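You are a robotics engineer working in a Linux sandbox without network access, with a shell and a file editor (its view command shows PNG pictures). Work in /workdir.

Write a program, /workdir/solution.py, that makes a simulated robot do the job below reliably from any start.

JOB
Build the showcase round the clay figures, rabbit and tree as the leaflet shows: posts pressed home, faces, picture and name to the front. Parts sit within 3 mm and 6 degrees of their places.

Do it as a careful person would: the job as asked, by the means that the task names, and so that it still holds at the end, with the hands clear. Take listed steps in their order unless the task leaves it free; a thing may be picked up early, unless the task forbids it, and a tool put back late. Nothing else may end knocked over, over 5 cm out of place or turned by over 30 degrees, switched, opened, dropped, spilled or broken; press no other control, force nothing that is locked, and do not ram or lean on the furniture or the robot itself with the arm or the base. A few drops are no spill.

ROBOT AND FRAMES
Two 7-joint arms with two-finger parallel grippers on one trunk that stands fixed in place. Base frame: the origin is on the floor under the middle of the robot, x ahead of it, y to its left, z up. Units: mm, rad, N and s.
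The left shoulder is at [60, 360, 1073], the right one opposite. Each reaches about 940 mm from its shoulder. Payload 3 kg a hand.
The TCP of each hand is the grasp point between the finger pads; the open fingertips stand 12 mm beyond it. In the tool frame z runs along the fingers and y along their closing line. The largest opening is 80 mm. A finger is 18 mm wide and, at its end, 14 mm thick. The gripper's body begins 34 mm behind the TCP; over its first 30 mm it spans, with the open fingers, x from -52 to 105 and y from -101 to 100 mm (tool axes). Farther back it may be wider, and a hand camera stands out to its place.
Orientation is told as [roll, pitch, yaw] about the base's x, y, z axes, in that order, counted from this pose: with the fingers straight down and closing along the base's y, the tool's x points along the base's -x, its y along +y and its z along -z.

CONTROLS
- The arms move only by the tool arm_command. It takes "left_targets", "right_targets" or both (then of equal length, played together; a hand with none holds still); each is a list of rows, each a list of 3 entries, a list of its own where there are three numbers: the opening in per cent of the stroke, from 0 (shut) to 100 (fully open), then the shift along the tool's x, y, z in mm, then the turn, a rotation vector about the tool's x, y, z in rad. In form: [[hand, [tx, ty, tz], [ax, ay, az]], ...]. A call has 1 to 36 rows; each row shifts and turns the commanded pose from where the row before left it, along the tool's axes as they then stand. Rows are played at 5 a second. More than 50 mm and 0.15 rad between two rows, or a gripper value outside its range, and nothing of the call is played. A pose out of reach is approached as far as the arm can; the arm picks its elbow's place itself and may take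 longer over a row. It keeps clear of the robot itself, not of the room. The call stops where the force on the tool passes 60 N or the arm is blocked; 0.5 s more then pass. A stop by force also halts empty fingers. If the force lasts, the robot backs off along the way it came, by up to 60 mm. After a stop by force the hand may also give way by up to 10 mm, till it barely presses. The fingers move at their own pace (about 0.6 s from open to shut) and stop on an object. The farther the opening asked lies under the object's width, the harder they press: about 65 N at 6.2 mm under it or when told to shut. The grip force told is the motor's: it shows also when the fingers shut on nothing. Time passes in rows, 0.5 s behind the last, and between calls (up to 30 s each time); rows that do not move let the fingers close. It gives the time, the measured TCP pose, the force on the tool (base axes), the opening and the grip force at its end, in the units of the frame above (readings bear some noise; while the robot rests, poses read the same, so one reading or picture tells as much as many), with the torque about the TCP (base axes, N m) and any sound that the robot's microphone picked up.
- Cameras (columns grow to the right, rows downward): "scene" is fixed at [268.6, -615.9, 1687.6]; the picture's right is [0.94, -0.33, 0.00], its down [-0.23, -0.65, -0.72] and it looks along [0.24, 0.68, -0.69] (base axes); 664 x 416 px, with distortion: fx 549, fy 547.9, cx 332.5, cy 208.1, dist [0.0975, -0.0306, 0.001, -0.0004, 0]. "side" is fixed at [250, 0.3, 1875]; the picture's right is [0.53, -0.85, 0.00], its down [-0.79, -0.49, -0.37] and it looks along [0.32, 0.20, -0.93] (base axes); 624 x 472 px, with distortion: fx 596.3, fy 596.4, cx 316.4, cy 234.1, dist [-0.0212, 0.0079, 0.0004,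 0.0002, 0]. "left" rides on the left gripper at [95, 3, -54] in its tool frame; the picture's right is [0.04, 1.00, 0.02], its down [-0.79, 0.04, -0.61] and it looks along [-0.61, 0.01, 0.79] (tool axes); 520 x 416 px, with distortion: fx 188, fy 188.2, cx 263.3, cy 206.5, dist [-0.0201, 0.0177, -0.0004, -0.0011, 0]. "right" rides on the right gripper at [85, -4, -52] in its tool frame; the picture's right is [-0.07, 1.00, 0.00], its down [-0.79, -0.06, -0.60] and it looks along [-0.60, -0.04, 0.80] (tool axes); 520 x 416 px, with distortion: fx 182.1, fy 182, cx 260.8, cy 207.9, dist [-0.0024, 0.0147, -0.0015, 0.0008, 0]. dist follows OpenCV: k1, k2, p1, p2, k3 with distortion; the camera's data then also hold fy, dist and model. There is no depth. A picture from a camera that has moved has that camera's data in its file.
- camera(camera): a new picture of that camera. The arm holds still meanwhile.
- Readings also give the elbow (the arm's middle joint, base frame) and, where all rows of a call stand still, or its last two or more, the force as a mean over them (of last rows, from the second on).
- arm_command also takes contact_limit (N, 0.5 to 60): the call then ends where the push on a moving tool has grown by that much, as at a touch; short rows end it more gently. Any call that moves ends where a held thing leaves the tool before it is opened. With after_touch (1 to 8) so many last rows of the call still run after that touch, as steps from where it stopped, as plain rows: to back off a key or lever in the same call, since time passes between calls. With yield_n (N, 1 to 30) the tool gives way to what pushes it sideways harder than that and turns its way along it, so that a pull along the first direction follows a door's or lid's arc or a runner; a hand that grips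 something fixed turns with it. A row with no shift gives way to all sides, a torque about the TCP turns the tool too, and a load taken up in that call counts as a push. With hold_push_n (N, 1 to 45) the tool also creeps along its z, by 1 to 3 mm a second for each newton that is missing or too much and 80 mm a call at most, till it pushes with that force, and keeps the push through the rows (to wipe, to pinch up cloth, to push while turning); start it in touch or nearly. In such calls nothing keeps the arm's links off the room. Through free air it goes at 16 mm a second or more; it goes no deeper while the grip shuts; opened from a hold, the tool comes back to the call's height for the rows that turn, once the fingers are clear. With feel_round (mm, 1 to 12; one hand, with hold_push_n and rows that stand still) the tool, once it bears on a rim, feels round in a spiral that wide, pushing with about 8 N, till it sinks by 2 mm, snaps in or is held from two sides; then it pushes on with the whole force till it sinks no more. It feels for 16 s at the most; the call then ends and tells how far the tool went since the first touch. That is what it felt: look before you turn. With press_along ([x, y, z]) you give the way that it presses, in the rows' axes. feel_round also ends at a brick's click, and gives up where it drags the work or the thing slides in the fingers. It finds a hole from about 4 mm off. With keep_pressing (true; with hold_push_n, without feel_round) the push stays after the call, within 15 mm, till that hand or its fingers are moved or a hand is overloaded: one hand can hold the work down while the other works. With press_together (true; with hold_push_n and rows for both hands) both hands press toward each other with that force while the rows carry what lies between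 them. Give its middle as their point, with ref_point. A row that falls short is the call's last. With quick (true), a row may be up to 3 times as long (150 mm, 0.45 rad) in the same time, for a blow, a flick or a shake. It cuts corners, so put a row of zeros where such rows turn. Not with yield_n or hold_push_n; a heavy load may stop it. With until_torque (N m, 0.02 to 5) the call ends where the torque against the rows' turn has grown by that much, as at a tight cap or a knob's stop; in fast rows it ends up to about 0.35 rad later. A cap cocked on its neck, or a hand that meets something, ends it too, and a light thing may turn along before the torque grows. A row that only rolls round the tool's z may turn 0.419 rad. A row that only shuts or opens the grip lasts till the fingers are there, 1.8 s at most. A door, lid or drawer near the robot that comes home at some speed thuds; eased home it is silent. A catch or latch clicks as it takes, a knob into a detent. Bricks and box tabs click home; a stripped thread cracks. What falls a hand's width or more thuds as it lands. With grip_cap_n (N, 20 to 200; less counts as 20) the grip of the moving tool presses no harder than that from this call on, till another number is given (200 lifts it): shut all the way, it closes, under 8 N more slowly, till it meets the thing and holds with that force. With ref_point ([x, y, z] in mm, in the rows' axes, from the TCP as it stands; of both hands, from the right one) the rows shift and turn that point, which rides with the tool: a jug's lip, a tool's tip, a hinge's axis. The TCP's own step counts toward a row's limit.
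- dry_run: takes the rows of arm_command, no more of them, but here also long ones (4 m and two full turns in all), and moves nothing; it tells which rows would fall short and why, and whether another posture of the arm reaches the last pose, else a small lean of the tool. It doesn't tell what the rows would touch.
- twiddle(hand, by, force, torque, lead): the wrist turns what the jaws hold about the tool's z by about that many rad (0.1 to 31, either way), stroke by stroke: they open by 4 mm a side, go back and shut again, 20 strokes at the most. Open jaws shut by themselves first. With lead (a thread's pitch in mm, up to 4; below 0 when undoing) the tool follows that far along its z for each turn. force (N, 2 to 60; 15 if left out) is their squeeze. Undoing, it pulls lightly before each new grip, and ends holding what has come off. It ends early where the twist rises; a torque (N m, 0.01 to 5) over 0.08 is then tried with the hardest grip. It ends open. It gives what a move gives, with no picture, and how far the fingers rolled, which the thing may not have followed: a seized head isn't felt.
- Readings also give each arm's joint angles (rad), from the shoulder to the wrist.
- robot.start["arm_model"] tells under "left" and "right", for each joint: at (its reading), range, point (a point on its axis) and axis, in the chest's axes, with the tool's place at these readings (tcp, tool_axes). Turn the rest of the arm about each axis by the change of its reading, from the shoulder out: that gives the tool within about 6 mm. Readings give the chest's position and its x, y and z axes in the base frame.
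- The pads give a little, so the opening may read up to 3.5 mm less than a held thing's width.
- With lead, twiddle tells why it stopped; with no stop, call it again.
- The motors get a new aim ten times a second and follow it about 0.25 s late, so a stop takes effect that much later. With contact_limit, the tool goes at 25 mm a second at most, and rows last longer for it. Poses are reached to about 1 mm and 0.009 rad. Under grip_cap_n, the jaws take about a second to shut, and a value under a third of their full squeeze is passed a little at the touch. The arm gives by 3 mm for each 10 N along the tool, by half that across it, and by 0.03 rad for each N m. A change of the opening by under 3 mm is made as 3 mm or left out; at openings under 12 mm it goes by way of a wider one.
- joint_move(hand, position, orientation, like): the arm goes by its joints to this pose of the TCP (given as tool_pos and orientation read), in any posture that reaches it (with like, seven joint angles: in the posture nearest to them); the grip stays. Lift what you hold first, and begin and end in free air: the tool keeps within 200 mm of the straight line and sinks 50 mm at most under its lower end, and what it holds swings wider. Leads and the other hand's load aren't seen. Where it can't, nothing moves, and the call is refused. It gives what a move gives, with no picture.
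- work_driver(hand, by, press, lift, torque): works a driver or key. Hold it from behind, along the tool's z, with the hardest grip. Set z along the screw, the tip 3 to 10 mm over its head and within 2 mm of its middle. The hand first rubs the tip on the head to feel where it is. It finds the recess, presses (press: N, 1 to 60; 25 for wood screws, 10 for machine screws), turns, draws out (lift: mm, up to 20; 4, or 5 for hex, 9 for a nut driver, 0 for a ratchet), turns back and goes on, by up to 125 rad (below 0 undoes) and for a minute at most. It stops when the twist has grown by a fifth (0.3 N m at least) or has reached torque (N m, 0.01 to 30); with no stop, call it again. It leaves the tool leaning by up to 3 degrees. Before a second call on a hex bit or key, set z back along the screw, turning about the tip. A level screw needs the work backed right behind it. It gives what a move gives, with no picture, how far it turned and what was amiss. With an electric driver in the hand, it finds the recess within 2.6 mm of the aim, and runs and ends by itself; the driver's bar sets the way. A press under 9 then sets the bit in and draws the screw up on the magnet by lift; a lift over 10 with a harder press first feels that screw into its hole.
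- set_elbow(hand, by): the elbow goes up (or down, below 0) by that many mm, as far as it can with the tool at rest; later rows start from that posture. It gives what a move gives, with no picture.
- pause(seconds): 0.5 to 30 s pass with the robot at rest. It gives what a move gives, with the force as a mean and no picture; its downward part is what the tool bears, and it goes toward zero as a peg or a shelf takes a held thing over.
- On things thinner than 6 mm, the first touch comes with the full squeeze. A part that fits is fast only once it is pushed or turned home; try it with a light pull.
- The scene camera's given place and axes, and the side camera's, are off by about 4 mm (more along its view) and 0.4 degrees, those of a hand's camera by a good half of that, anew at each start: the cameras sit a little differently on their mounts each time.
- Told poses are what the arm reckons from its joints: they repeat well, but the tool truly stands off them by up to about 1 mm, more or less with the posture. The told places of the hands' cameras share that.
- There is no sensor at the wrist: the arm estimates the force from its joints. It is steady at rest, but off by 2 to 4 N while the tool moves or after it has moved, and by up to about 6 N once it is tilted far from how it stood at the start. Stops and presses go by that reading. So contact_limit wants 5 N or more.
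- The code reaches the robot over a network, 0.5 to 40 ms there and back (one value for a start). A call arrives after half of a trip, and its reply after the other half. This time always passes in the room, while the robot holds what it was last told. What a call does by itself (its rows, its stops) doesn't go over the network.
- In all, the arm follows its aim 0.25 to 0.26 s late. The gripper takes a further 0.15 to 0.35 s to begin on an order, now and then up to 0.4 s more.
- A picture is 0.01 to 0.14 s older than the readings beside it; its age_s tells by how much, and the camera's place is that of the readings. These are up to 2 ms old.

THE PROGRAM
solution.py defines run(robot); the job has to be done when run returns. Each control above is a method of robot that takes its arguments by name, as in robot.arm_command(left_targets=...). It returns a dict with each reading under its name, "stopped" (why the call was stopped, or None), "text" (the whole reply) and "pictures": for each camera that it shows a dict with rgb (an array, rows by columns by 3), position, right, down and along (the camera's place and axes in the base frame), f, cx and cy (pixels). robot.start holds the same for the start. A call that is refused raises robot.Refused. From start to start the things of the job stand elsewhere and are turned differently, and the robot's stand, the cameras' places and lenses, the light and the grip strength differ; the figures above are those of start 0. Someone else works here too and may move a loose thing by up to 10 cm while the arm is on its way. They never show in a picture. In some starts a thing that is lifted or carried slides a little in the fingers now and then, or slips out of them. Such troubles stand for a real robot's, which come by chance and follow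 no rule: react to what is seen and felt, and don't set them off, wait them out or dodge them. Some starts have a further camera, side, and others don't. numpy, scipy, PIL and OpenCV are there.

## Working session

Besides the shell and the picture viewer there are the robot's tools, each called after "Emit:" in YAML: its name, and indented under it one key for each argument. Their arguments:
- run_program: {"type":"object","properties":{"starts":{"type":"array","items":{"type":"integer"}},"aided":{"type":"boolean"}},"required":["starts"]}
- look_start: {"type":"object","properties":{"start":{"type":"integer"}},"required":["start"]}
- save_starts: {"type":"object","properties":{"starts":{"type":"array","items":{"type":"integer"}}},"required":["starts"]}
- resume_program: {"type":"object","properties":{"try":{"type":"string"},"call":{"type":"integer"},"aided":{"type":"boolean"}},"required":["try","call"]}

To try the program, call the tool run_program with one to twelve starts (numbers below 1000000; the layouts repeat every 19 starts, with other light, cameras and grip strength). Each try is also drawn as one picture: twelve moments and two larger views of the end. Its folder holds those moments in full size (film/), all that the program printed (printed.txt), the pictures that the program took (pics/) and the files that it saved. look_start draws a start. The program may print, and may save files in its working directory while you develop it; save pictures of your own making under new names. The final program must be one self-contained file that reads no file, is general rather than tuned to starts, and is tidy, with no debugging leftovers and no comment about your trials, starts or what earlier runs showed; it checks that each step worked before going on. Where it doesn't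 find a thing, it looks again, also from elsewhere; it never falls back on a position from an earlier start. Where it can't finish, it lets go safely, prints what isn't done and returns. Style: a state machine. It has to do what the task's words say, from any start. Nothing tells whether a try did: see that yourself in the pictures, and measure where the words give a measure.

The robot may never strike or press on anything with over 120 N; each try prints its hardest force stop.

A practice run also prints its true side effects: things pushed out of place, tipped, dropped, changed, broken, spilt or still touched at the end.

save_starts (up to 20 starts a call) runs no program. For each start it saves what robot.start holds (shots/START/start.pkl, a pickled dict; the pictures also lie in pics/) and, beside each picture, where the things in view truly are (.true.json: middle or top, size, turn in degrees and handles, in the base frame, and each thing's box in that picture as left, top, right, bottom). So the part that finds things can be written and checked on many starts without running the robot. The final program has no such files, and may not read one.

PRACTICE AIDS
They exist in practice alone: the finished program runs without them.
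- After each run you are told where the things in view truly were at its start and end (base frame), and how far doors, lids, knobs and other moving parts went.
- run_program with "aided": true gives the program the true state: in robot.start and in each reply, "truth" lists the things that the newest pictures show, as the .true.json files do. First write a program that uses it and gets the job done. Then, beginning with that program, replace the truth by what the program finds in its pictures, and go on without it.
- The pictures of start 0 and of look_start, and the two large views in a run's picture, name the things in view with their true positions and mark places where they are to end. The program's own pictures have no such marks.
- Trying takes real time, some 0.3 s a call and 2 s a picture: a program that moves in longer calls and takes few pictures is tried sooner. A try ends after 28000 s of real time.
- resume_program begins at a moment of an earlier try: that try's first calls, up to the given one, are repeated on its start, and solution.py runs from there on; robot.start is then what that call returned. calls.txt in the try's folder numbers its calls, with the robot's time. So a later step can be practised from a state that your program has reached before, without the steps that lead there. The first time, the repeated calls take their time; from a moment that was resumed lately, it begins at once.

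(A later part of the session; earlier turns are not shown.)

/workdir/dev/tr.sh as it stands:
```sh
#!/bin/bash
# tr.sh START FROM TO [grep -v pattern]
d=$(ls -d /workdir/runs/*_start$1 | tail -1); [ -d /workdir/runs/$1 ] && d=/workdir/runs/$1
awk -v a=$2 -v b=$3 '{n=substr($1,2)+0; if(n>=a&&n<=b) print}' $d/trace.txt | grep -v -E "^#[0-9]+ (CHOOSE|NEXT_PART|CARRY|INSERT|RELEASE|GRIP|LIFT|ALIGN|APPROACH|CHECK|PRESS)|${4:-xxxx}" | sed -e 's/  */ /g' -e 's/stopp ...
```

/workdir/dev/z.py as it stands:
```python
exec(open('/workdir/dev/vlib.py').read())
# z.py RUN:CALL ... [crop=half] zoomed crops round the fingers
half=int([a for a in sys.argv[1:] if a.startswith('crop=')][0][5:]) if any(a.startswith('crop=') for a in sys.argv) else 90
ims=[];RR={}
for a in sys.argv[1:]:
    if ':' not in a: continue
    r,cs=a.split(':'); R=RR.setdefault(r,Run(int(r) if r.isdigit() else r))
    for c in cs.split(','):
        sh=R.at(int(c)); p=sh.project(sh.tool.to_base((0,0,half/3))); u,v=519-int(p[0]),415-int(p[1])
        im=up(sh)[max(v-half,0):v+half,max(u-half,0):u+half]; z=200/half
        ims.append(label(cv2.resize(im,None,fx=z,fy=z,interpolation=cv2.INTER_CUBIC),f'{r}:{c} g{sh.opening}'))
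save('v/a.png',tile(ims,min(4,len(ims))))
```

```bash
cd /workdir && dev/tr.sh 15 290 600 'opening'
```

```text
#291 measure post 2 s0.59 (181.4 135.4 13.3) y1.1 t0.1 d0.4 | true (181.2 134.4 4.2) y92 t0
#291 plan right (0, 0, 78) yaw 90 pitch 0.00 goal (74.9 -39.6 21.9) y-90.1 t0.0 room [20.42 24. ] slack [173. 314.] twist [ 0.64 -1.23]
#293 measure post 1 s0.54 (180.8 135.4 13.0) y0.7 t0.1 d0.7 | true (181.2 134.4 4.2) y92 t0
#300 held post s0.57 shift [-0.25 -0.03 -0.46] turn [-0. 0.34 -0. ] (182.2 136.2 52.3) y1.1 t0.5 | true (182.1 135.4 42.3) y91 t0
#302 held post s0.63 shift [-0.04 0.06 -0.54] turn [-0.06 0.12 0. ] (75.0 -39.9 57.7) y-90.0 t0.4 | true (74.8 -40.7 47.3) y0 t0
#302 measure plinth 1 s0.69 (0.1 -0.1 0.2) y-0.1 t0.0 d0.7 | true (0.2 -0.5 -0.7) y0 t0
#304 play 7.0 h14.25 [ 75.11 -40.13 113.11] F [0. 0.5 1.7] g 16.3 
#305 play 15.0 h8.25 [ 74.69 -39.57 107.24] F [-1.8 -0.2 2.4] g 16.3 stop 8 
#306 play 15.0 h0.25 [ 75.1 -39.94 99.41] F [0.4 0.2 1. ] g 16.3 snap stop 9 
#307 play 15.0 h0.25 [ 75.09 -39.84 99.41] F [0.5 0.2 1.1] g 16.3 stop 4 
#314 measure post 2 s0.66 (75.1 -39.8 22.4) y-89.7 t0.2 d0.3 | true (75.8 -40.6 12.1) y0 t0
#314 measure plinth 2 s0.70 (0.4 0.2 0.2) y-0.0 t0.0 d0.4 | true (0.2 0.4 -0.7) y0 t0
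#314 FIND backdrop t=603
#319 search backdrop s0.64 (-195.0 134.1 4.3) y0.4 t4.9 cpu 0.6 | true (-194.9 138.9 2.7) y0 t5
#325 measure backdrop 3 s0.70 (-195.2 134.6 3.8) y-0.0 t5.2 d0.7 front 1.20 blue 0.47 | true (-194.9 138.9 2.7) y0 t5
#325 plan left (np.float64(0.0), 0, 90) yaw -90 pitch 0.00 goal (0.4 60.2 22.2) y-0.0 t0.0 room [ 9.93 26.79] slack [104. 79.] twist [-0.45 -0.15]
#333 held backdrop s0.00 shift [0. 0. 0.] turn [0. 0. 0.] (-194.7 133.6 42.7) y-0.0 t0.2 | true (-194.6 133.1 41.9) y0 t0
#335 held backdrop s0.00 shift [0. 0. 0.] turn [0. 0. 0.] (0.7 59.6 147.9) y-0.0 t0.2 | true (0.2 59.2 147.5) y0 t0
#335 measure plinth 1 s0.66 (0.4 0.3 0.1) y-0.1 t0.1 d0.1 | true (0.4 0.4 -0.1) y0 t0
#337 play 7.0 h106.30 [ 0.28 59.87 216.14] F [ 1.6 -0.6 -0.5] g 3.1 
#339 play 7.0 h0.70 [ 0.74 60.66 112.88] F [-0.3 -2.1 1.5] g 3.1 stop 20
#340 play 7.0 h0.60 [ 0.93 60.86 112.79] F [-1.7 -0.8 6.5] g 3.1 
#349 measure backdrop 3 s0.57 (-0.1 61.4 21.9) y0.0 t0.1 d1.6 front 1.21 blue 0.63 | true (1.2 60.2 22.3) y0 t0
#349 measure plinth 3 s0.67 (0.2 0.6 0.3) y-0.1 t0.0 d0.4 | true (0.4 0.4 -0.1) y0 t0
#349 FIND narrow pane t=676
#353 search narrow pane s0.49 (-194.9 -0.3 3.1) y0.3 t5.1 cpu 0.6 | true (-194.6 3.8 2.8) y0 t5
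#359 measure narrow pane 3 s0.52 (-195.1 -0.6 3.3) y0.0 t5.3 d0.4 blue -0.15 | true (-194.6 3.8 2.8) y0 t5
#359 plan left (np.float64(0.0), 0, 90) yaw -90 pitch 0.00 goal (75.3 10.5 22.3) y89.9 t0.0 room [13.94 8.51] slack [233. 68.] twist [-0.37 1.54]
#367 held narrow pane s0.00 shift [0. 0. 0.] turn [0. 0. 0.] (-195.1 -1.0 42.0) y0.0 t0.2 | true (-195.3 -1.1 41.9) y0 t0
#369 held narrow pane s0.00 shift [ 0. 0. -0.] turn [0. 0. 0.] (74.9 10.3 147.3) y89.7 t0.3 | true (75.3 10.3 147.5) y90 t0
#369 measure plinth 1 s0.61 (0.6 0.5 0.6) y-0.1 t0.0 d0.5 | true (0.4 0.4 -0.1) y0 t0
#371 play 7.0 h106.32 [ 75.93 10.3 216.55] F [ 0.2 -1. -0.5] g 3.1 
#373 play 7.0 h-0.28 [ 75.82 10.96 112.32] F [1.1 0.6 0.2] g 3.1 stop 20
#374 play 7.0 h-0.28 [ 75.91 11.06 112.32] F [-0.2 1.8 5.6] g 3.1 
#383 measure narrow pane 3 s0.22 (76.4 12.5 22.4) y89.8 t0.3 d1.2 blue -0.01 | true (76.3 10.3 22.4) y90 t0
#383 !! lax: the narrow pane is not where it was put
#383 FIND narrow pane t=742
#387 search narrow pane s0.49 (-195.0 45.7 3.3) y0.5 t4.5 cpu 0.7 | true (-195.0 48.8 2.8) y0 t5
#393 measure narrow pane 3 s0.50 (-195.0 44.8 3.3) y0.1 t5.1 d0.9 blue -0.15 | true (-195.0 48.8 2.8) y0 t5
#393 plan left (np.float64(12.5), 0, 90) yaw -90 pitch 0.00 goal (-74.4 10.6 22.6) y89.9 t0.0 room [13.58 10.36] slack [185. 153.] twist [-0.38 1.36]
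#401 held narrow pane s0.00 shift [0. 0. 0.] turn [0. 0. 0.] (-195.3 44.0 42.4) y0.2 t0.1 | true (-195.8 43.9 41.9) y0 t0
#403 held narrow pane s0.00 shift [ 0. -0. 0.] turn [0. 0. 0.] (-74.6 10.4 147.8) y89.9 t0.3 | true (-74.5 9.2 147.5) y90 t0
#403 measure plinth 1 s0.64 (0.2 0.7 0.3) y-0.1 t0.0 d0.6 | true (0.4 0.4 -0.1) y0 t0
#405 play 7.0 h106.26 [-74.83 22.91 216.23] F [ 0.8 -0.2 0.3] g 3.1 
#407 play 7.0 h0.36 [-74.16 23.51 112.68] F [-0.8 0.6 8. ] g 3.1 
#416 measure narrow pane 3 s0.26 (-73.5 13.2 22.5) y89.7 t0.5 d2.3 blue 0.03 | true (-74.5 10.2 22.3) y90 t0
#416 !! lax: the narrow pane is not where it was put
#416 FIND wide pane t=808
#420 search wide pane s0.49 (-195.1 90.0 3.4) y0.0 t5.0 cpu 0.6 | true (-194.5 93.9 2.8) y0 t5
#426 measure wide pane 3 s0.50 (-195.2 89.9 3.0) y-0.0 t5.2 d0.4 blue -0.17 | true (-194.5 93.9 2.8) y0 t5
#426 plan left (np.float64(0.0), 0, 90) yaw -90 pitch 0.00 goal (0.1 -39.3 22.3) y-0.1 t0.0 room [63.06 14.28] slack [147. 158.] twist [-0.42 -0.06]
#434 held wide pane s0.00 shift [0. 0. 0.] turn [0. 0. 0.] (-194.9 90.0 41.7) y0.0 t0.2 | true (-195.3 90.0 42.8) y0 t0
#436 held wide pane s0.00 shift [ 0. -0. -0.] turn [0. 0. 0.] (0.3 -38.9 147.5) y0.0 t0.2 | true (0.5 -39.7 148.5) y0 t0
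#436 measure plinth 1 s0.55 (0.2 0.2 0.3) y-0.0 t0.1 d0.5 | true (0.4 0.4 -0.1) y0 t0
#438 play 7.0 h106.68 [ 0.17 -40.11 216.55] F [-0.4 -0.6 -1.3] g 3.1 
#440 play 7.0 h-0.82 [ -0.02 -39.94 111.44] F [ 2.5 -1. 0.8] g 3.1 stop 20
#450 measure wide pane 3 s0.34 (1.5 -37.6 21.8) y-0.0 t1.0 d2.5 blue 0.05 | true (0.6 -39.7 22.4) y0 t0
#450 measure plinth 3 s0.60 (0.4 0.5 0.4) y-0.1 t0.1 d0.4 | true (0.4 0.4 -0.1) y0 t0
#450 FIND lid t=876
#455 search lid s0.65 (202.2 -17.2 9.4) y13.1 t0.1 cpu 6.2 | true (201.9 -17.3 10.1) y13 t0
#459 measure lid 2 s0.68 (202.1 -17.3 9.5) y13.3 t0.1 d0.2 | true (201.9 -17.3 10.1) y13 t0
#459 plan right (0, 0, 22) yaw 0 pitch 0.00 goal (0.4 10.4 122.5) y-0.1 t0.1 room [ 9.94 32.91] slack [321. 233.] twist [-0.72 -1.31]
#461 measure lid 1 s0.60 (202.0 -17.7 9.6) y13.4 t0.2 d0.4 | true (201.9 -17.3 10.1) y13 t0
#468 held lid s0.57 shift [ 1.15 -0.09 -0.42] turn [-0.06 -0.37 -0.2 ] (202.9 -17.9 49.2) y13.5 t0.4 | true (202.9 -17.2 49.2) y13 t0
#470 held lid s0.56 shift [ 0.1 0.06 -0. ] turn [ 0.07 -0.07 0.5 ] (0.7 10.3 155.7) y-0.3 t0.5 | true (0.6 11.3 154.9) y0 t1
#470 measure plinth 1 s0.40 (0.3 0.1 0.3) y-0.2 t0.2 d0.4 | true (0.2 0.4 -0.7) y0 t0
#472 play 7.0 h11.89 [ 0.41 11.28 155.54] F [-0.8 -0.7 0.4] g 21.4 
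#473 play 7.0 h-0.41 [ 0.43 10.79 143.51] F [ 1.1 -0.5 2.1] g 21.4 stop 9 
#474 play 7.0 h-0.41 [ 0.33 10.78 143.51] F [-0.2 -1. 6.9] g 21.4 
#481 measure lid 2 s0.67 (0.3 11.0 121.8) y-0.2 t0.2 d1.5 | true (0.6 11.3 122.6) y0 t0
#481 measure plinth 2 s0.44 (0.5 0.3 0.3) y-0.2 t0.4 d0.3 | true (0.2 0.4 -0.7) y0 t0
#481 FIND name plate t=936
#485 search name plate s0.64 (205.4 75.1 4.5) y179.5 t0.1 cpu 5.7 | true (205.9 75.0 3.2) y-180 t0
#491 measure name plate 3 s0.66 (205.7 75.2 3.4) y-179.4 t0.6 d1.2 front 0.22 | true (205.9 75.0 3.2) y-180 t0
#491 plan right (0, 0, 24) yaw 180 pitch 0.00 goal (215.0 -45.0 10.0) y-22.9 t0.0 room [15.99 12.54] slack [230. 351.] twist [-0.91 1.81]
#493 measure name plate 1 s0.62 (205.8 74.7 3.6) y-179.7 t0.6 d0.6 front 0.08 | true (205.9 75.0 3.2) y-180 t0
#500 held name plate s0.60 shift [ 1.53 -0.04 0.39] turn [-0.08 1.45 0.06] (205.8 73.2 43.0) y-179.3 t1.5 | true (205.9 74.0 42.3) y-180 t0
#502 held name plate s0.61 shift [-1.81 -0.11 0.83] turn [-0. -1.98 0.04] (213.9 -47.6 40.3) y-23.2 t1.8 | true (214.3 -47.0 40.4) y-24 t1
#502 measure plinth 1 s0.49 (-3.2 -0.7 0.3) y-0.9 t0.6 d3.9 | true (0.2 0.4 -0.7) y0 t0
#504 play 7.0 h10.41 [210.93 -48.95 45.42] F [-0.4 0.2 2.2] g 60.9 
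#505 play 7.0 h-0.39 [210.78 -47.88 34.86] F [ 0.9 -0.6 4.2] g 60.9 
#514 measure name plate 3 s0.69 (211.2 -47.3 10.3) y-24.5 t0.1 d1.2 front 0.29 | true (211.4 -48.2 10.1) y-25 t0
#514 measure plinth 3 s0.59 (0.9 0.1 0.6) y-0.2 t1.1 d4.3 | true (0.2 0.4 -0.7) y0 t0
#514 plan right (0, -3, 24) yaw 0 pitch 0.75 goal (0.7 -61.9 16.6) y-0.2 t1.1 room [9.93 1.52] slack [412. 356.] twist [-1.38 -1.39]
#517 measure name plate 1 s0.70 (211.3 -47.1 10.0) y-24.5 t0.1 d0.4 front 0.36 | true (211.4 -48.2 10.1) y-25 t0
#524 held name plate s0.69 shift [-0.89 -0.02 1.08] turn [ 0. 1.13 -0. ] (211.5 -47.5 48.8) y-24.7 t1.2 | true (211.4 -49.1 48.3) y-25 t0
#526 held name plate s0.66 shift [ 1. 0.06 -0.86] turn [-0.03 0.08 -0. ] (0.8 -63.4 48.3) y0.1 t0.0 | true (0.7 -64.2 48.3) y0 t1
#526 measure plinth 1 s0.54 (0.3 0.6 0.2) y-0.1 t1.8 d0.9 | true (0.2 0.4 -0.7) y0 t0
#528 play 7.0 h10.08 [ 0.52 -65.25 50.23] F [-0.7 0.2 -0.1] g 60.9 
#529 play 7.0 h-1.12 [ 0.6 -64.85 39.27] F [-2.2 0.5 3.3] g 60.9 
#538 measure name plate 3 s0.49 (2.3 -60.9 16.3) y-1.0 t0.2 d2.4 front 0.00 | true (0.6 -62.2 15.0) y0 t0
#538 measure plinth 3 s0.26 (0.2 1.0 0.2) y-0.2 t3.2 d0.4 | true (0.2 0.4 -0.7) y0 t0
#538 FINISH 
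#539 !! The showcase is built.
#539 !! cpu 62 calls 539 shots 162
```

```bash
cd /workdir && dev/tr.sh 2 28 56 'opening'; echo ...; dev/tr.sh 2 99 304 'opening|play|measure (pink|purple|plinth)'; echo ...; dev/tr.sh 2 637 700 'opening'
```

```text
#28 right [606.65 -67.29 762.59] -101.91 1.0258 [ 0.97 -2.85 1.17 0.37 -1.53 -0.1 ]
#28 left [605.9 -67.42 761.98] -102.00 1.0274 [ 1.22 2.75 1.03 4.43 -3.83 0.57]
#28 FIND rabbit t=55
#32 search tree s1.20 (-138.1 -65.3 0.0) y-0.9 t0.0 cpu 0.4 | true (-138.8 -65.2 -0.0) y73 t0
#32 search pink figure s1.28 (-233.8 -30.0 -0.0) y4.3 t0.0 cpu 1.2 | true (-233.9 -29.7 -0.0) y4 t0
#32 search purple figure s1.10 (-43.9 120.2 -0.0) y101.1 t0.0 cpu 1.4 | true (-44.8 119.9 -0.0) y95 t0
#32 search rabbit s0.66 (-192.4 -68.9 -0.0) y74.4 t0.0 cpu 0.7 | true (-191.8 -68.5 -0.0) y75 t0
#40 measure rabbit 4 s1.01 (-192.6 -69.2 0.0) y75.1 t0.0 d0.4 | true (-191.8 -68.5 -0.0) y75 t0
#40 measure tree 4 s1.17 (-138.2 -65.7 0.0) y-2.1 t0.0 d0.4 | true (-138.8 -65.2 -0.0) y73 t0
#40 measure pink figure 4 s1.27 (-233.9 -30.0 -0.0) y4.6 t0.0 d0.1 | true (-233.9 -29.7 -0.0) y4 t0
#40 plan left (0, -3.6, 36) yaw 255 pitch 0.45 goal (44.0 -13.0 17.0) y0.0 t0.0 room [ 2.4 17.13] slack [304. 121.] twist [ 0.46 -0.52]
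#42 measure rabbit 1 s0.67 (-192.8 -69.1 0.0) y72.4 t0.0 d0.2 | true (-191.8 -68.5 -0.0) y75 t0
#49 held rabbit s0.45 shift [-2.08 0.01 -3.62] turn [ 0.57 -6.42 -0.32] (-190.2 -66.4 41.0) y75.1 t6.2 | true (-189.5 -70.0 37.9) y82 t8
#51 held rabbit s0.48 shift [0.79 0.46 0.26] turn [ 0.49 1.2 -0.21] (42.7 -12.5 45.8) y0.1 t1.3 | true (39.5 -14.4 42.9) y7 t8
#51 measure plinth 1 s0.62 (0.3 0.3 0.3) y0.0 t0.0 d0.5 | true (-0.4 0.0 0.0) y-0 t0
#53 play 7.0 h8.21 [ 40.95 -14.88 57.84] F [1.9 0.6 0.4] g 17.6 
#54 play 6.0 h4.51 [ 42.13 -14.82 54.24] F [2. 0.7 1.4] g 17.6 stop 5 
#55 play 6.0 h4.41 [ 42.05 -14.44 54.14] F [2.6 0.3 1.1] g 17.6 stop 3 
...
#99 FIND rabbit t=176
#103 measure tree 2 s1.23 (-138.4 -65.5 0.1) y0.1 t0.0 d0.3 | true (-138.8 -65.2 -0.0) y73 t0
#103 measure rabbit 2 s0.67 (-189.5 -73.8 0.0) y80.9 t0.0 d5.7 | true (-188.7 -73.8 -0.0) y81 t0
#111 measure rabbit 4 s1.01 (-189.4 -74.0 0.1) y80.8 t0.0 d0.2 | true (-188.7 -73.8 -0.0) y81 t0
#111 measure tree 4 s1.18 (-138.0 -65.6 0.2) y3.1 t0.0 d0.4 | true (-138.8 -65.2 -0.0) y73 t0
#111 plan right (0, -3.6, 36) yaw 60 pitch -0.75 goal (44.3 -12.7 17.3) y0.0 t0.0 room [ 3.31 16.89] slack [59. 73.] twist [ 0.69 -0.4 ]
#114 measure rabbit 1 s0.83 (-189.9 -74.2 0.1) y80.9 t0.0 d0.5 | true (-188.8 -74.4 -0.6) y81 t0
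#121 held rabbit s0.39 shift [0.21 0.02 0.11] turn [-0.31 0.82 -0.79] (-189.2 -75.2 39.8) y81.3 t1.0 | true (-188.6 -75.3 35.5) y81 t6
#123 held rabbit s0.44 shift [-0.16 -0.48 -0.15] turn [-0.67 0.25 -0.38] (43.9 -13.3 48.2) y-0.2 t0.9 | true (43.6 -14.4 44.3) y-0 t6
#157 measure rabbit 4 s0.79 (43.2 -13.9 19.7) y-5.9 t0.0 d2.3 | true (43.6 -14.4 17.0) y-2 t0
#157 plan right (0, 0.3, 21.5) yaw 90 pitch 0.00 goal (42.8 -14.4 17.0) y-0.3 t0.0 room [7.66 4.91] slack [222. 222.] twist [0.03 0.12]
#159 measure rabbit 1 s0.68 (45.5 -13.6 19.6) y-2.9 t0.0 d2.4 | true (43.6 -14.4 17.0) y-2 t0
#166 held rabbit s0.32 shift [ 0.97 -0.08 0.61] turn [-1.29 0.24 0.12] (44.0 -14.5 57.6) y-6.0 t1.5 | true (43.6 -14.4 55.0) y-2 t4
#168 held rabbit s0.37 shift [ 0.5 -0.14 -0.35] turn [ 1.15 3.2 -0.26] (44.6 -14.0 47.3) y-0.0 t3.4 | true (42.6 -14.6 44.3) y4 t4
#201 measure rabbit 4 s0.94 (42.3 -16.2 18.7) y4.4 t0.0 d3.5 | true (42.1 -16.7 17.0) y5 t0
#201 plan right (0, 0.3, 21.5) yaw 75 pitch 0.00 goal (42.3 -15.9 16.9) y-0.7 t0.0 room [6.69 4.88] slack [223. 223.] twist [-0.06 -0.15]
#203 measure rabbit 1 s0.72 (43.5 -16.0 18.6) y5.3 t0.0 d1.2 | true (42.1 -16.7 17.0) y5 t0
#210 held rabbit s0.50 shift [ 0.36 -0.58 0.87] turn [-2.26 -2.7 0.02] (41.5 -16.7 55.9) y4.3 t3.6 | true (43.0 -16.5 55.0) y10 t3
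#212 held rabbit s0.32 shift [0.39 0.15 0.41] turn [ 1.08 0. -0.05] (42.8 -15.5 47.2) y-0.4 t1.1 | true (44.0 -16.3 46.2) y5 t3
#227 measure rabbit 4 s0.93 (42.7 -17.2 17.3) y4.4 t0.0 d1.1 | true (43.2 -17.4 17.0) y5 t0
#227 plan right (0, 0.3, 21.5) yaw 75 pitch 0.00 goal (42.5 -17.4 16.9) y-1.1 t0.1 room [5.27 4.86] slack [224. 224.] twist [-0.06 -0.16]
#229 measure rabbit 1 s0.74 (42.9 -17.3 17.2) y4.0 t0.0 d0.3 | true (43.2 -17.4 17.0) y5 t0
#236 held rabbit s0.51 shift [-0.75 0.03 -0.24] turn [-0.98 0.14 0.2 ] (42.4 -17.6 56.5) y4.2 t1.0 | true (43.4 -18.4 56.0) y5 t1
#238 held rabbit s0.48 shift [-0.33 -0.62 0.02] turn [-0.58 0.81 0.44] (42.6 -17.0 46.9) y-1.3 t1.0 | true (43.2 -17.4 46.2) y-0 t1
#252 measure rabbit 4 s0.95 (43.3 -17.0 17.1) y0.5 t0.0 d0.5 | true (43.2 -17.4 17.0) y1 t0
#252 FIND tree t=445
#257 measure tree 2 s1.23 (-138.4 -65.5 0.2) y3.4 t0.0 d0.4 | true (-138.8 -65.2 -0.0) y73 t0
#261 measure tree 2 s1.18 (-138.4 -66.0 0.2) y3.6 t0.0 d0.5 | true (-138.8 -65.2 -0.0) y73 t0
#261 plan left (0, 0, 60) yaw 345 pitch 0.00 goal (43.4 27.5 17.0) y-31.0 t0.1 room [10.32 14.8 ] slack [227. 68.] twist [0.87 0.47]
#263 measure tree 1 s1.12 (-138.7 -66.0 0.2) y2.3 t0.0 d0.2 | true (-138.8 -65.2 -0.0) y73 t0
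#270 held tree s0.52 shift [ 0.02 0.25 -0.18] turn [ 0.95 0.4 -0.02] (-137.7 -67.0 39.3) y3.7 t1.1 | true (-137.9 -65.0 38.9) y73 t0
#272 held tree s0.55 shift [-0.45 0.58 -0.27] turn [ 0.22 -1.12 0.1 ] (44.2 28.9 47.9) y-31.1 t1.3 | true (43.1 29.2 46.7) y38 t0
#283 measure tree 2 s0.98 (43.1 27.6 18.0) y-27.5 t0.0 d1.6 | true (43.3 28.2 17.5) y38 t0
#283 plan left (0, 0, 60) yaw 345 pitch 0.00 goal (43.7 28.0 17.1) y-31.1 t0.1 room [16.39 15.29] slack [68. 67.] twist [0.53 0.47]
#285 measure tree 1 s0.99 (42.8 27.2 18.0) y-27.8 t0.0 d0.5 | true (43.3 28.2 17.5) y38 t0
#292 held tree s0.55 shift [-0.29 -0.05 0.05] turn [ 0.24 -1.11 0.06] (44.9 28.3 57.1) y-27.8 t1.3 | true (44.3 28.4 56.5) y37 t0
#294 held tree s0.57 shift [0.39 0.18 0.4 ] turn [-0.21 -0.51 0.02] (44.1 28.1 46.7) y-31.1 t0.6 | true (43.5 27.3 45.8) y34 t0
#304 measure tree 2 s1.07 (43.1 27.3 17.6) y-30.0 t0.0 d2.0 | true (42.4 28.0 17.5) y34 t0
#304 FIND pink figure t=542
...
#637 measure wide pane 3 s0.26 (0.9 -40.4 21.7) y-1.3 t0.9 d1.6 blue 0.01 | true (1.4 -41.4 22.4) y-1 t0
#637 !! lax: the wide pane is not where it was put
#637 FIND lid t=1205
#642 search lid s0.66 (214.1 -49.3 9.1) y20.0 t0.1 cpu 6.0 | true (214.3 -49.1 10.2) y-160 t0
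#646 measure lid 2 s0.68 (213.9 -49.4 9.6) y20.1 t0.2 d0.6 | true (214.3 -49.1 10.2) y-160 t0
#646 plan right (0, 0, 22) yaw 0 pitch 0.00 goal (2.1 10.0 122.5) y-1.2 t0.0 room [10.19 32.02] slack [340. 179.] twist [-0.84 -1.49]
#648 measure lid 1 s0.62 (214.1 -49.9 9.6) y20.2 t0.3 d0.6 | true (214.3 -49.1 10.2) y-160 t0
#655 held lid s0.55 shift [-0.16 0.06 0.26] turn [-0.08 -0.2 0.05] (214.1 -48.7 48.5) y20.1 t0.3 | true (214.3 -49.1 48.2) y-160 t0
#657 held lid s0.57 shift [-0.01 0.09 0.18] turn [0.13 0.08 0.02] (1.8 10.7 159.7) y-1.3 t0.5 | true (2.4 10.8 159.3) y179 t1
#657 measure plinth 1 s0.16 (1.1 -0.5 -1.4) y-1.7 t0.0 d0.9 | true (1.2 -2.4 -0.6) y-1 t0
#659 play 7.0 h12.56 [ 1.95 10.64 161.45] F [0.3 1.8 0.4] g 21.3 
#660 play 7.0 h2.66 [ 2.01 10.85 151.8 ] F [-0.9 0.8 0.4] g 21.3 stop 9 
#661 play 7.0 h2.56 [ 2.01 10.85 151.7 ] F [-1. 0.5 0.8] g 21.3 stop 3 
#668 measure lid 2 s0.35 (4.4 5.2 129.6) y-1.1 t0.3 d6.5 | true (1.1 7.6 122.3) y179 t0
#668 !! lax: the lid is not where it was put
#668 plan right (0, 0, 22) yaw 0 pitch 0.00 goal (2.1 10.0 122.5) y-1.2 t0.0 room [38.47 32.02] slack [177. 179.] twist [-1.5 -1.49]
#670 measure lid 1 s0.26 (7.7 5.6 129.6) y-1.5 t0.4 d8.3 | true (1.1 7.6 122.3) y179 t0
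#670 !! Setback: the lid has been moved
#670 RECOVER 
#673 FIND lid t=1272
#677 measure lid 2 s0.32 (7.8 5.5 129.4) y-0.6 t0.1 d8.3 | true (1.1 7.6 122.3) y179 t0
#677 search lid s0.39 (39.4 -123.4 -11.8) y104.9 t0.0 cpu 5.1 | true (1.1 7.6 122.3) y179 t0
#681 measure lid 2 s0.16 (33.9 -118.8 -11.6) y104.5 t0.2 d7.3 | true (1.1 7.6 122.3) y179 t0
#681 search lid s0.34 (184.7 74.6 0.6) y171.5 t0.0 cpu 5.2 | true (1.1 7.6 122.3) y179 t0
#685 measure lid 2 s0.28 (186.7 78.3 0.3) y168.2 t0.3 d4.4 | true (1.1 7.6 122.3) y179 t0
#685 search lid s0.32 (210.3 68.7 9.0) y0.6 t0.4 cpu 5.2 | true (1.1 7.6 122.3) y179 t0
#689 measure lid 2 s0.26 (208.7 70.0 8.0) y0.4 t1.1 d2.3 | true (1.1 7.6 122.3) y179 t0
#689 search lid s0.27 (98.4 124.1 -0.3) y119.9 t0.1 cpu 5.3 | true (1.1 7.6 122.3) y179 t0
#693 measure lid 2 s0.25 (100.9 126.4 -0.8) y116.5 t0.1 d3.6 | true (1.1 7.6 122.3) y179 t0
#697 measure lid 2 s0.23 (99.4 123.3 -0.7) y120.1 t0.1 d1.5 | true (1.1 7.6 122.3) y179 t0
#697 search lid s0.37 (223.3 75.5 -0.9) y15.1 t0.2 cpu 4.6 | true (1.1 7.6 122.3) y179 t0
```

View /workdir/runs/014_start2/film.png

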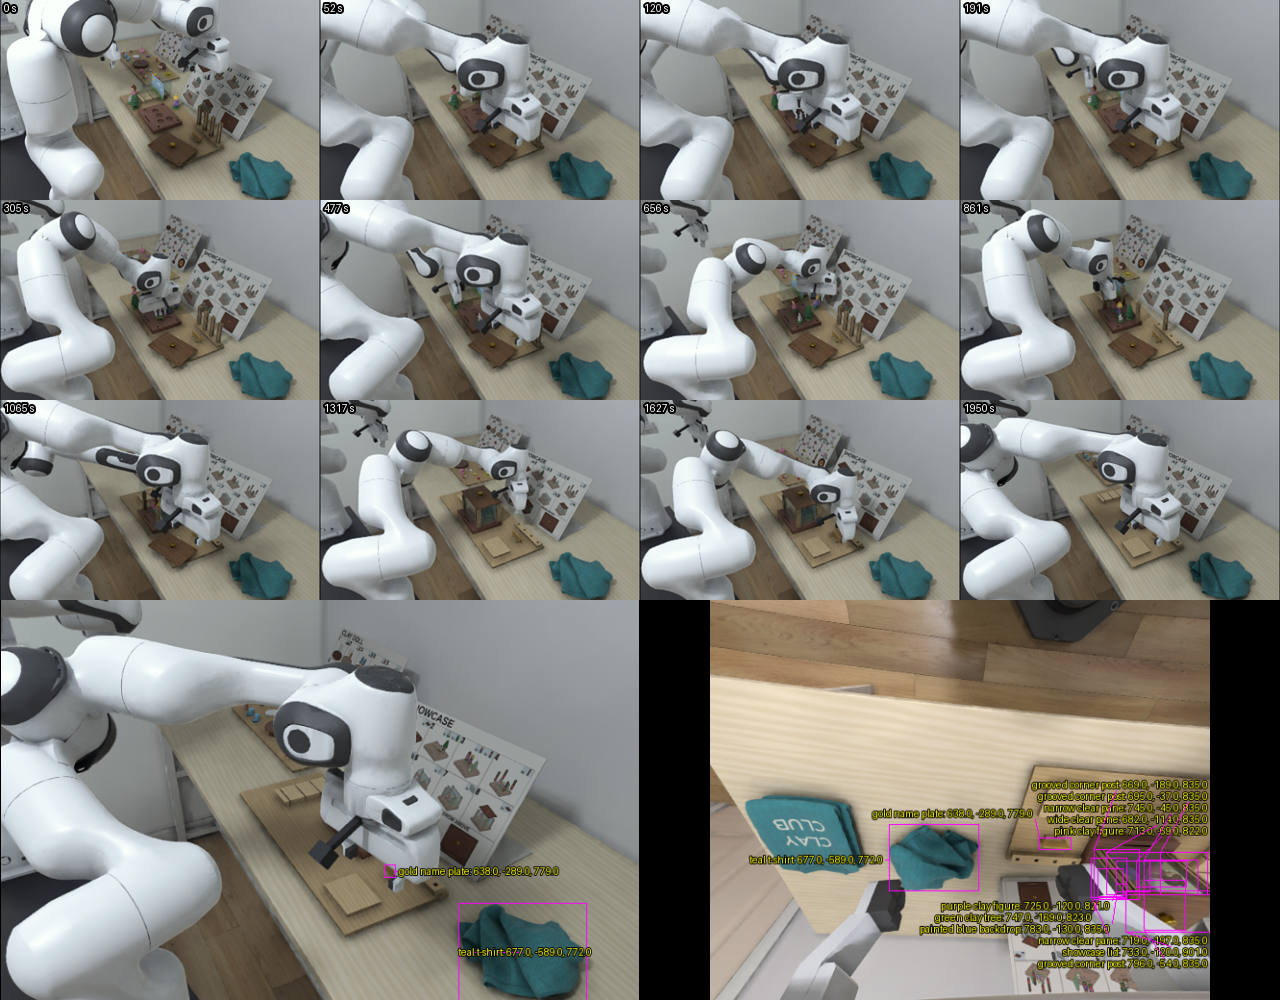

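```bash
cd /workdir && export OMP_NUM_THREADS=1 && for s in 15 9 12; do dev/tr.sh $s 33 130 'search|measure (pink|purple|plinth|tree)' | awk '/FIND tree/{exit} {print}' | grep -v ' play 7' | head -24; echo; done; python dev/z.py 2:48,50,120,122,165,167,209,211 crop=60
```

```text
#40 measure rabbit 4 s0.84 (-271.5 -56.1 0.1) y-116.3 t0.0 d0.5 | true (-271.7 -56.1 -0.2) y-117 t0
#40 plan left (0, -3.6, 36) yaw 30 pitch 0.15 goal (44.0 -13.0 17.0) y0.0 t0.0 room [13.36 18.49] slack [314. 114.] twist [-0.41 2.06]
#42 measure rabbit 1 s0.67 (-271.4 -56.1 0.0) y-115.8 t0.0 d0.0 | true (-271.7 -56.1 -0.2) y-117 t0
#46 opening 14.3 of 15.9 force 18
#49 held rabbit s0.64 shift [-0.31 0.07 0.24] turn [-0.17 0.15 -0.67] (-270.8 -55.7 38.5) y-115.7 t0.1 | true (-271.8 -56.1 38.9) y-116 t0
#49 opening 14.3 of 15.9 force 18
#50 opening 14.3 of 15.9 force 17
#51 held rabbit s0.60 shift [-0.28 -0.03 0.19] turn [-0.34 1.15 -0.09] (42.7 -13.3 46.4) y0.3 t1.2 | true (43.3 -14.0 46.8) y0 t0
#54 play 6.0 h-0.33 [ 44.36 -16.17 53.17] F [ 0.7 -0.7 2.7] g 14.3 
#65 measure rabbit 4 s0.69 (44.5 -13.1 16.9) y0.3 t0.0 d0.5 | true (44.2 -13.9 17.5) y-1 t0

#40 measure rabbit 4 s0.91 (-98.9 123.5 -0.1) y98.2 t0.0 d0.3 | true (-97.6 123.7 -0.7) y98 t0
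#40 plan left (0, -3.6, 36) yaw 150 pitch -0.60 goal (44.0 -13.0 17.0) y0.0 t0.0 room [ 6.5 13.51] slack [199. 341.] twist [-0.83 -2.23]
#42 measure rabbit 1 s0.79 (-99.1 123.6 -0.1) y97.6 t0.0 d0.2 | true (-97.6 123.7 -0.7) y98 t0
#46 opening 13.1 of 14.2 force 18
#49 held rabbit s0.33 shift [0.88 0.47 0.62] turn [-2.53 0.66 -0.59] (-99.4 126.8 42.9) y97.2 t2.4 | true (-99.2 126.3 40.6) y90 t5
#49 opening 13.1 of 14.2 force 17
#50 opening 13.1 of 14.2 force 19
#51 held rabbit s0.39 shift [0.31 0.25 0.48] turn [ 1.88 -1.86 0.55] (42.9 -13.2 50.2) y0.7 t2.9 | true (42.8 -12.8 48.1) y-7 t6
#54 play 6.0 h0.31 [ 42.28 -15.99 53.8 ] F [0.3 0.5 1.4] g 13.1 stop 7 
#55 play 6.0 h0.31 [ 42.28 -15.99 53.8 ] F [0.2 0.8 1.5] g 13.1 stop 3 
#67 measure rabbit 4 s0.86 (44.5 -13.4 16.8) y-8.7 t0.0 d1.4 | true (44.7 -14.3 16.6) y-9 t0
#67 plan left (0, -3.6, 36) yaw 285 pitch 0.00 goal (44.2 -13.2 16.9) y-0.1 t0.1 room [16.43 16.44] slack [267. 267.] twist [-0.03 0.12]
#69 measure rabbit 1 s0.69 (44.3 -13.6 16.8) y-9.4 t0.0 d0.3 | true (44.7 -14.3 16.6) y-9 t0
#73 opening 12.0 of 14.2 force 18
#76 held rabbit s0.48 shift [ 0.79 -0.16 0.84] turn [ 4.12 -0.01 -0.22] (43.9 -16.1 58.4) y-8.4 t4.3 | true (44.7 -14.3 55.8) y-14 t6
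#76 opening 12.0 of 14.2 force 18
#77 opening 12.0 of 14.2 force 17
#78 held rabbit s0.47 shift [-0.24 0.49 -0.1 ] turn [0.96 0.65 0.26] (44.6 -13.4 50.3) y-0.4 t1.3 | true (45.4 -11.1 47.1) y-6 t6
#81 play 6.0 h1.96 [ 44.36 -16.14 55.97] F [-0.8 0.9 0.8] g 11.7 stop 5 
#82 play 6.0 h1.96 [ 44.36 -16.14 55.97] F [-1. 1.2 1.3] g 11.7 stop 3 
#93 measure rabbit 4 s0.84 (45.1 -15.0 17.5) y-4.9 t0.0 d1.8 | true (45.5 -15.6 16.6) y-6 t0
#93 plan left (0, -3.6, 36) yaw 285 pitch 0.00 goal (44.4 -15.4 16.8) y-0.5 t0.1 room [17.09 16.42] slack [268. 268.] twist [0.04 0.11]
#95 measure rabbit 1 s0.63 (44.2 -15.2 17.5) y-5.4 t0.0 d0.8 | true (45.5 -15.6 16.6) y-6 t0
#99 opening 12.0 of 14.2 force 17

#40 measure rabbit 4 s0.83 (-239.9 -74.9 -0.1) y-8.6 t0.0 d0.8 | true (-239.6 -75.3 -0.0) y-9 t0
#40 plan left (0, -3.6, 36) yaw 315 pitch 0.30 goal (44.0 -13.0 17.0) y0.0 t0.0 room [19.46 15.27] slack [176. 36.] twist [0.08 0.54]
#42 measure rabbit 1 s0.82 (-240.4 -74.9 -0.2) y-9.0 t0.0 d0.5 | true (-239.6 -75.3 -0.0) y-9 t0
#46 opening 13.6 of 14.7 force 19
#49 held rabbit s0.59 shift [0.27 0.15 0.94] turn [3.56 0.85 0.94] (-238.9 -77.4 41.0) y-10.4 t3.2 | true (-239.6 -75.3 40.0) y-11 t2
#49 opening 13.6 of 14.7 force 20
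#50 opening 13.6 of 14.7 force 19
#51 held rabbit s0.59 shift [-0.74 1.34 -0.18] turn [0.99 0.63 0.48] (43.9 -12.6 49.7) y-0.9 t1.1 | true (43.7 -12.2 48.5) y-1 t3
#54 play 6.0 h0.64 [ 43.37 -15.69 54.22] F [-0.8 1. 5. ] g 13.6 
#65 measure rabbit 4 s0.84 (44.4 -13.2 16.9) y-1.1 t0.0 d0.8 | true (43.9 -13.2 16.9) y-2 t0
```

View /workdir/v/a.png

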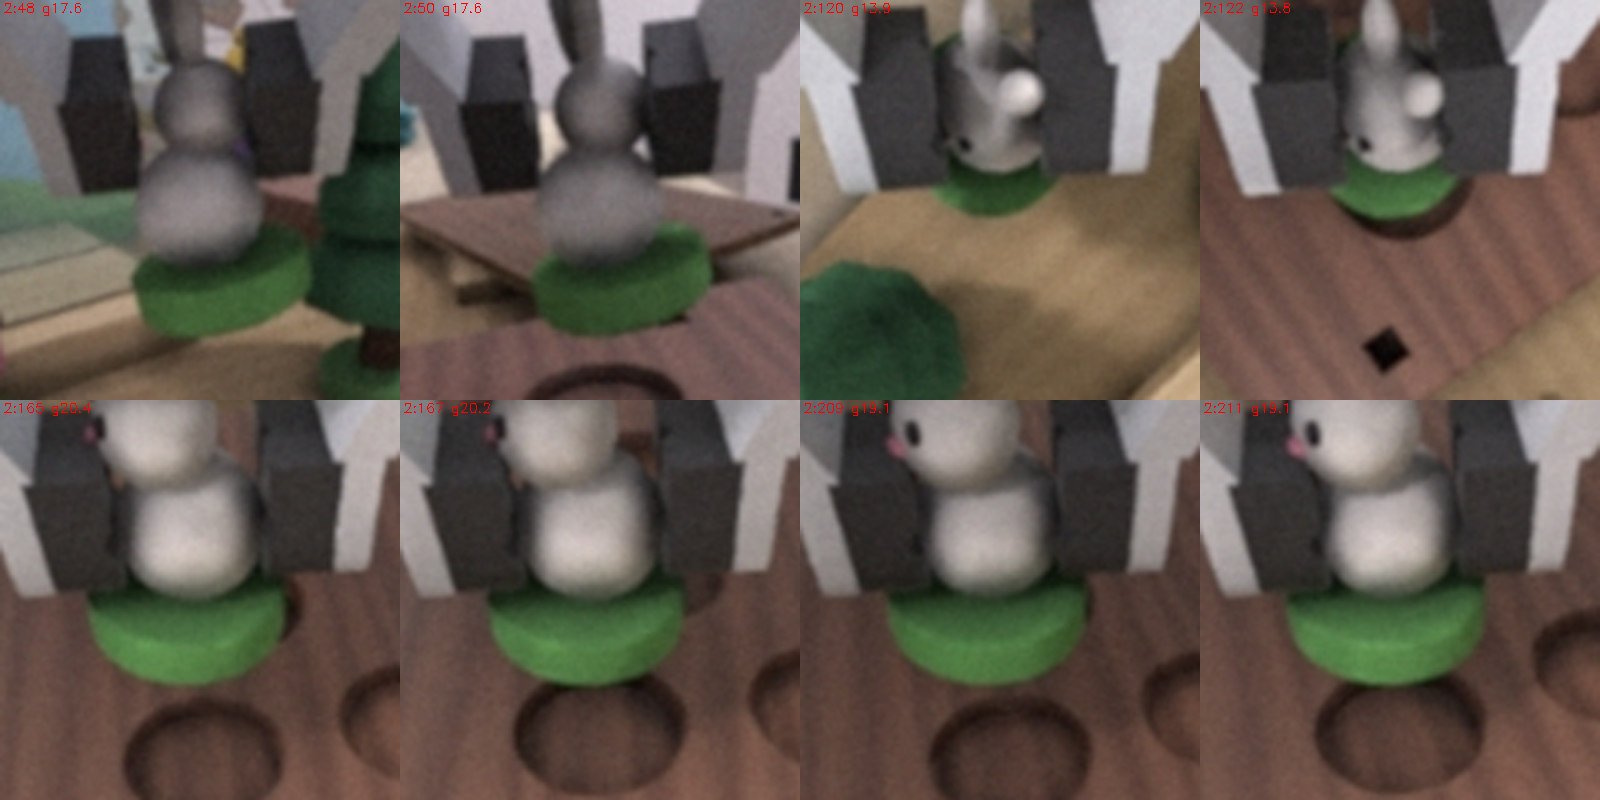

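```bash
cd /workdir && grep -n -E '!!|FIND' runs/014_start12/trace.txt | cut -c1-100 | sed -n '14,24p'; n=$(grep 'FIND name' runs/014_start12/trace.txt | head -1 | cut -d' ' -f1 | tr -d '#'); dev/tr.sh 12 $n $((n+100)) 'opening' | head -42; echo; grep -E '!!|FIND' runs/014_start9/trace.txt | cut -c1-100
```

```text
304:#399 FIND wide pane t=798
311:#414 !! Setback: the right arm did not get there (it fell short)
314:#417 FIND wide pane t=836
379:#499 FIND lid t=1008
405:#528 FIND name plate t=1061
1802:#2057 !! Setback: the right arm did not get there (stopped in row 7 (right hand): the held thin
1805:#2060 FIND name plate t=3537
1857:#2224 !! Setback: the name plate was not found
1860:#2227 FIND name plate t=3994
1911:#2388 !! Setback: the name plate was not found
1914:#2391 FIND name plate t=4444
#528 measure lid 2 s0.62 (0.7 14.9 122.1) y-0.5 t0.1 d0.6 | true (-0.3 14.4 122.6) y-1 t0
#528 measure plinth 2 s0.61 (0.0 4.6 0.4) y-0.4 t0.0 d0.2 | true (-0.5 3.7 0.7) y-1 t0
#528 FIND name plate t=1061
#532 search name plate s0.67 (204.9 75.1 5.6) y179.6 t0.1 cpu 6.1 | true (204.4 74.4 2.8) y-180 t0
#538 measure name plate 3 s0.68 (205.3 75.3 4.9) y-179.4 t0.2 d0.9 front 0.27 | true (204.4 74.4 2.8) y-180 t0
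#538 plan right (0, 0, 24) yaw 180 pitch 0.00 goal (215.0 -45.0 10.0) y-11.5 t0.0 room [12.32 10.85] slack [125. 238.] twist [-0.97 1.93]
#540 measure name plate 1 s0.65 (205.2 74.5 4.9) y-179.7 t0.2 d0.8 front 0.08 | true (204.4 74.4 2.8) y-180 t0
#547 held name plate s0.63 shift [ 1.17 -0.02 0.07] turn [-0.05 2.06 0.04] (204.9 72.5 46.0) y-179.5 t2.2 | true (204.4 74.4 44.9) y-180 t0
#549 held name plate s0.60 shift [-1.69 -0.04 0.83] turn [-0.02 -2.62 0.03] (214.7 -47.8 42.0) y-11.5 t2.4 | true (215.0 -47.6 41.7) y-12 t2
#549 measure plinth 1 s0.45 (-3.1 -0.1 0.4) y2.5 t0.0 d5.3 | true (-0.5 3.7 0.7) y-1 t0
#551 play 7.0 h9.53 [216.32 -37.83 45.05] F [-0.2 0.8 0.8] g 56.4 
#552 play 7.0 h0.63 [215.86 -37.05 35.7 ] F [0.3 1.7 1.7] g 56.4 stop 8 
#553 play 7.0 h0.63 [215.82 -36.85 35.7 ] F [0.1 2.2 3.6] g 56.4 stop 3 
#562 measure name plate 3 s0.70 (215.9 -36.8 11.0) y-7.7 t0.3 d0.6 front 0.29 | true (215.2 -36.9 10.2) y-9 t0
#562 measure plinth 3 s0.59 (-1.6 4.2 0.7) y-0.6 t0.0 d4.3 | true (-0.5 3.7 0.7) y-1 t0
#562 plan right (0, 0, 24) yaw 0 pitch 0.00 goal (215.0 -45.0 10.0) y0.0 t0.0 room [11.8 10.85] slack [231. 238.] twist [-1.14 -1.01]
#564 measure name plate 1 s0.65 (215.8 -37.5 11.4) y-8.8 t0.2 d0.8 front 0.24 | true (215.2 -36.9 10.2) y-9 t0
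#571 held name plate s0.52 shift [ 0.7 -0.04 -1.2 ] turn [-0.04 2.6 0.03] (215.5 -38.3 53.4) y-7.8 t2.5 | true (215.2 -36.9 52.2) y-9 t0
#573 held name plate s0.55 shift [-0.11 -0.1 0.83] turn [ 0.01 -1.52 0.01] (222.9 -46.1 42.4) y0.5 t1.3 | true (222.2 -46.2 41.7) y-1 t3
#573 measure plinth 1 s0.44 (0.2 11.2 0.8) y-6.1 t0.0 d6.9 | true (-0.5 3.7 0.7) y-1 t0
#575 play 7.0 h9.20 [226.56 -60.51 43.89] F [-0.6 0.2 -0.1] g 56.4 
#576 play 7.0 h0.10 [226.51 -60.2 34.33] F [0.6 1.3 3.4] g 56.4 stop 8 
#577 play 7.0 h0.00 [226.59 -60.08 34.22] F [0.2 1.3 2.6] g 56.4 stop 3 
#586 measure name plate 3 s0.72 (226.7 -60.3 10.7) y-4.2 t0.4 d0.5 front 0.36 | true (225.9 -60.5 10.2) y-6 t0
#586 measure plinth 3 s0.18 (2.5 14.4 0.5) y-10.1 t0.0 d3.7 | true (-0.5 3.7 0.7) y-1 t0
#586 plan right (0, 0, 24) yaw 0 pitch 0.00 goal (215.0 -45.0 10.0) y0.0 t0.0 room [11.49 10.85] slack [254. 238.] twist [-1.07 -1.01]
#588 measure name plate 1 s0.65 (226.7 -61.1 11.8) y-5.2 t0.4 d1.3 front 0.30 | true (225.9 -60.5 10.2) y-6 t0
#595 held name plate s0.54 shift [ 0.03 -0.04 -0.28] turn [-0.03 0.05 0.03] (227.1 -60.0 53.0) y-4.3 t0.2 | true (227.0 -60.3 52.2) y-6 t0
#597 held name plate s0.52 shift [ 0.09 -0.02 -0.16] turn [-0.03 0.84 0.03] (238.5 -51.0 44.1) y2.2 t1.2 | true (238.0 -50.8 42.7) y1 t0
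#597 measure plinth 1 s0.16 (-2.4 11.6 0.6) y-6.8 t0.0 d2.5 | true (-0.5 3.7 0.7) y-1 t0
#599 play 7.0 h9.76 [238.02 -50.19 44.52] F [1.1 1.2 0.9] g 56.4 
#600 play 7.0 h0.56 [238.69 -49.75 34.86] F [1. 1.3 0.7] g 56.4 stop 8 
#601 play 7.0 h0.56 [238.67 -49.64 34.86] F [1.4 1. 1.3] g 56.4 stop 3 
#610 measure name plate 3 s0.70 (239.1 -49.1 11.0) y2.4 t0.5 d0.8 front 0.41 | true (238.9 -49.6 10.2) y1 t0
#610 measure plinth 3 s0.17 (2.6 15.8 0.6) y-10.6 t0.0 d4.9 | true (-0.5 3.7 0.7) y-1 t0
#610 plan right (0, 0, 24) yaw 0 pitch 0.00 goal (215.0 -45.0 10.0) y0.0 t0.0 room [11.8 10.85] slack [247. 238.] twist [-0.93 -1.01]
#612 measure name plate 1 s0.65 (239.0 -49.4 11.4) y1.7 t0.4 d0.5 front 0.26 | true (238.9 -49.6 10.2) y1 t0
#619 held name plate s0.54 shift [-0.22 -0.05 -0.67] turn [-0.03 0.14 0.03] (239.2 -49.5 53.6) y2.4 t0.1 | true (238.7 -48.6 52.2) y1 t0
#621 held name plate s0.53 shift [-0.01 0. 0.23] turn [-0.02 0.31 0.01] (238.0 -50.3 43.8) y2.4 t0.3 | true (237.8 -49.8 42.7) y1 t0
#621 measure plinth 1 s0.16 (-1.9 10.8 0.5) y-6.4 t0.0 d2.1 | true (-0.5 3.7 0.7) y-1 t0
#623 play 7.0 h9.46 [238.49 -50.42 44.21] F [0. 0.5 1.1] g 56.4 
#624 play 7.0 h0.66 [238.91 -50.35 34.96] F [ 0.9 -0.3 2.8] g 56.4 stop 8 

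#28 FIND rabbit t=53
#128 !! Setback: the rabbit has slid in the fingers
#135 FIND rabbit t=253
#224 FIND tree t=421
#254 FIND pink figure t=478
#291 FIND purple figure t=547
#330 FIND post t=628
#363 FIND post t=698
#407 !! Setback: the post has slid in the fingers
#414 FIND post t=791
#554 FIND post t=1056
#572 !! Setback: the post has slid in the fingers
#579 FIND post t=1102
#612 FIND post t=1167
#695 !! Setback: the right arm did not get there (it fell short)
#704 FIND post t=1352
#739 !! Setback: the right arm did not get there (it fell short)
#748 FIND post t=1447
#782 !! Setback: the right arm did not get there (it fell short)
#794 FIND post t=1540
#807 !! Setback: the fingers met something beside the post
#810 FIND post t=1568
#842 !! Setback: the right arm did not get there (it fell short)
#849 FIND post t=1648
#883 !! Setback: the right arm did not get there (it fell short)
#897 !! Not done: post, backdrop, narrow pane, narrow pane, wide pane, lid, name plate
#897 !! cpu 70 calls 897 shots 217
```

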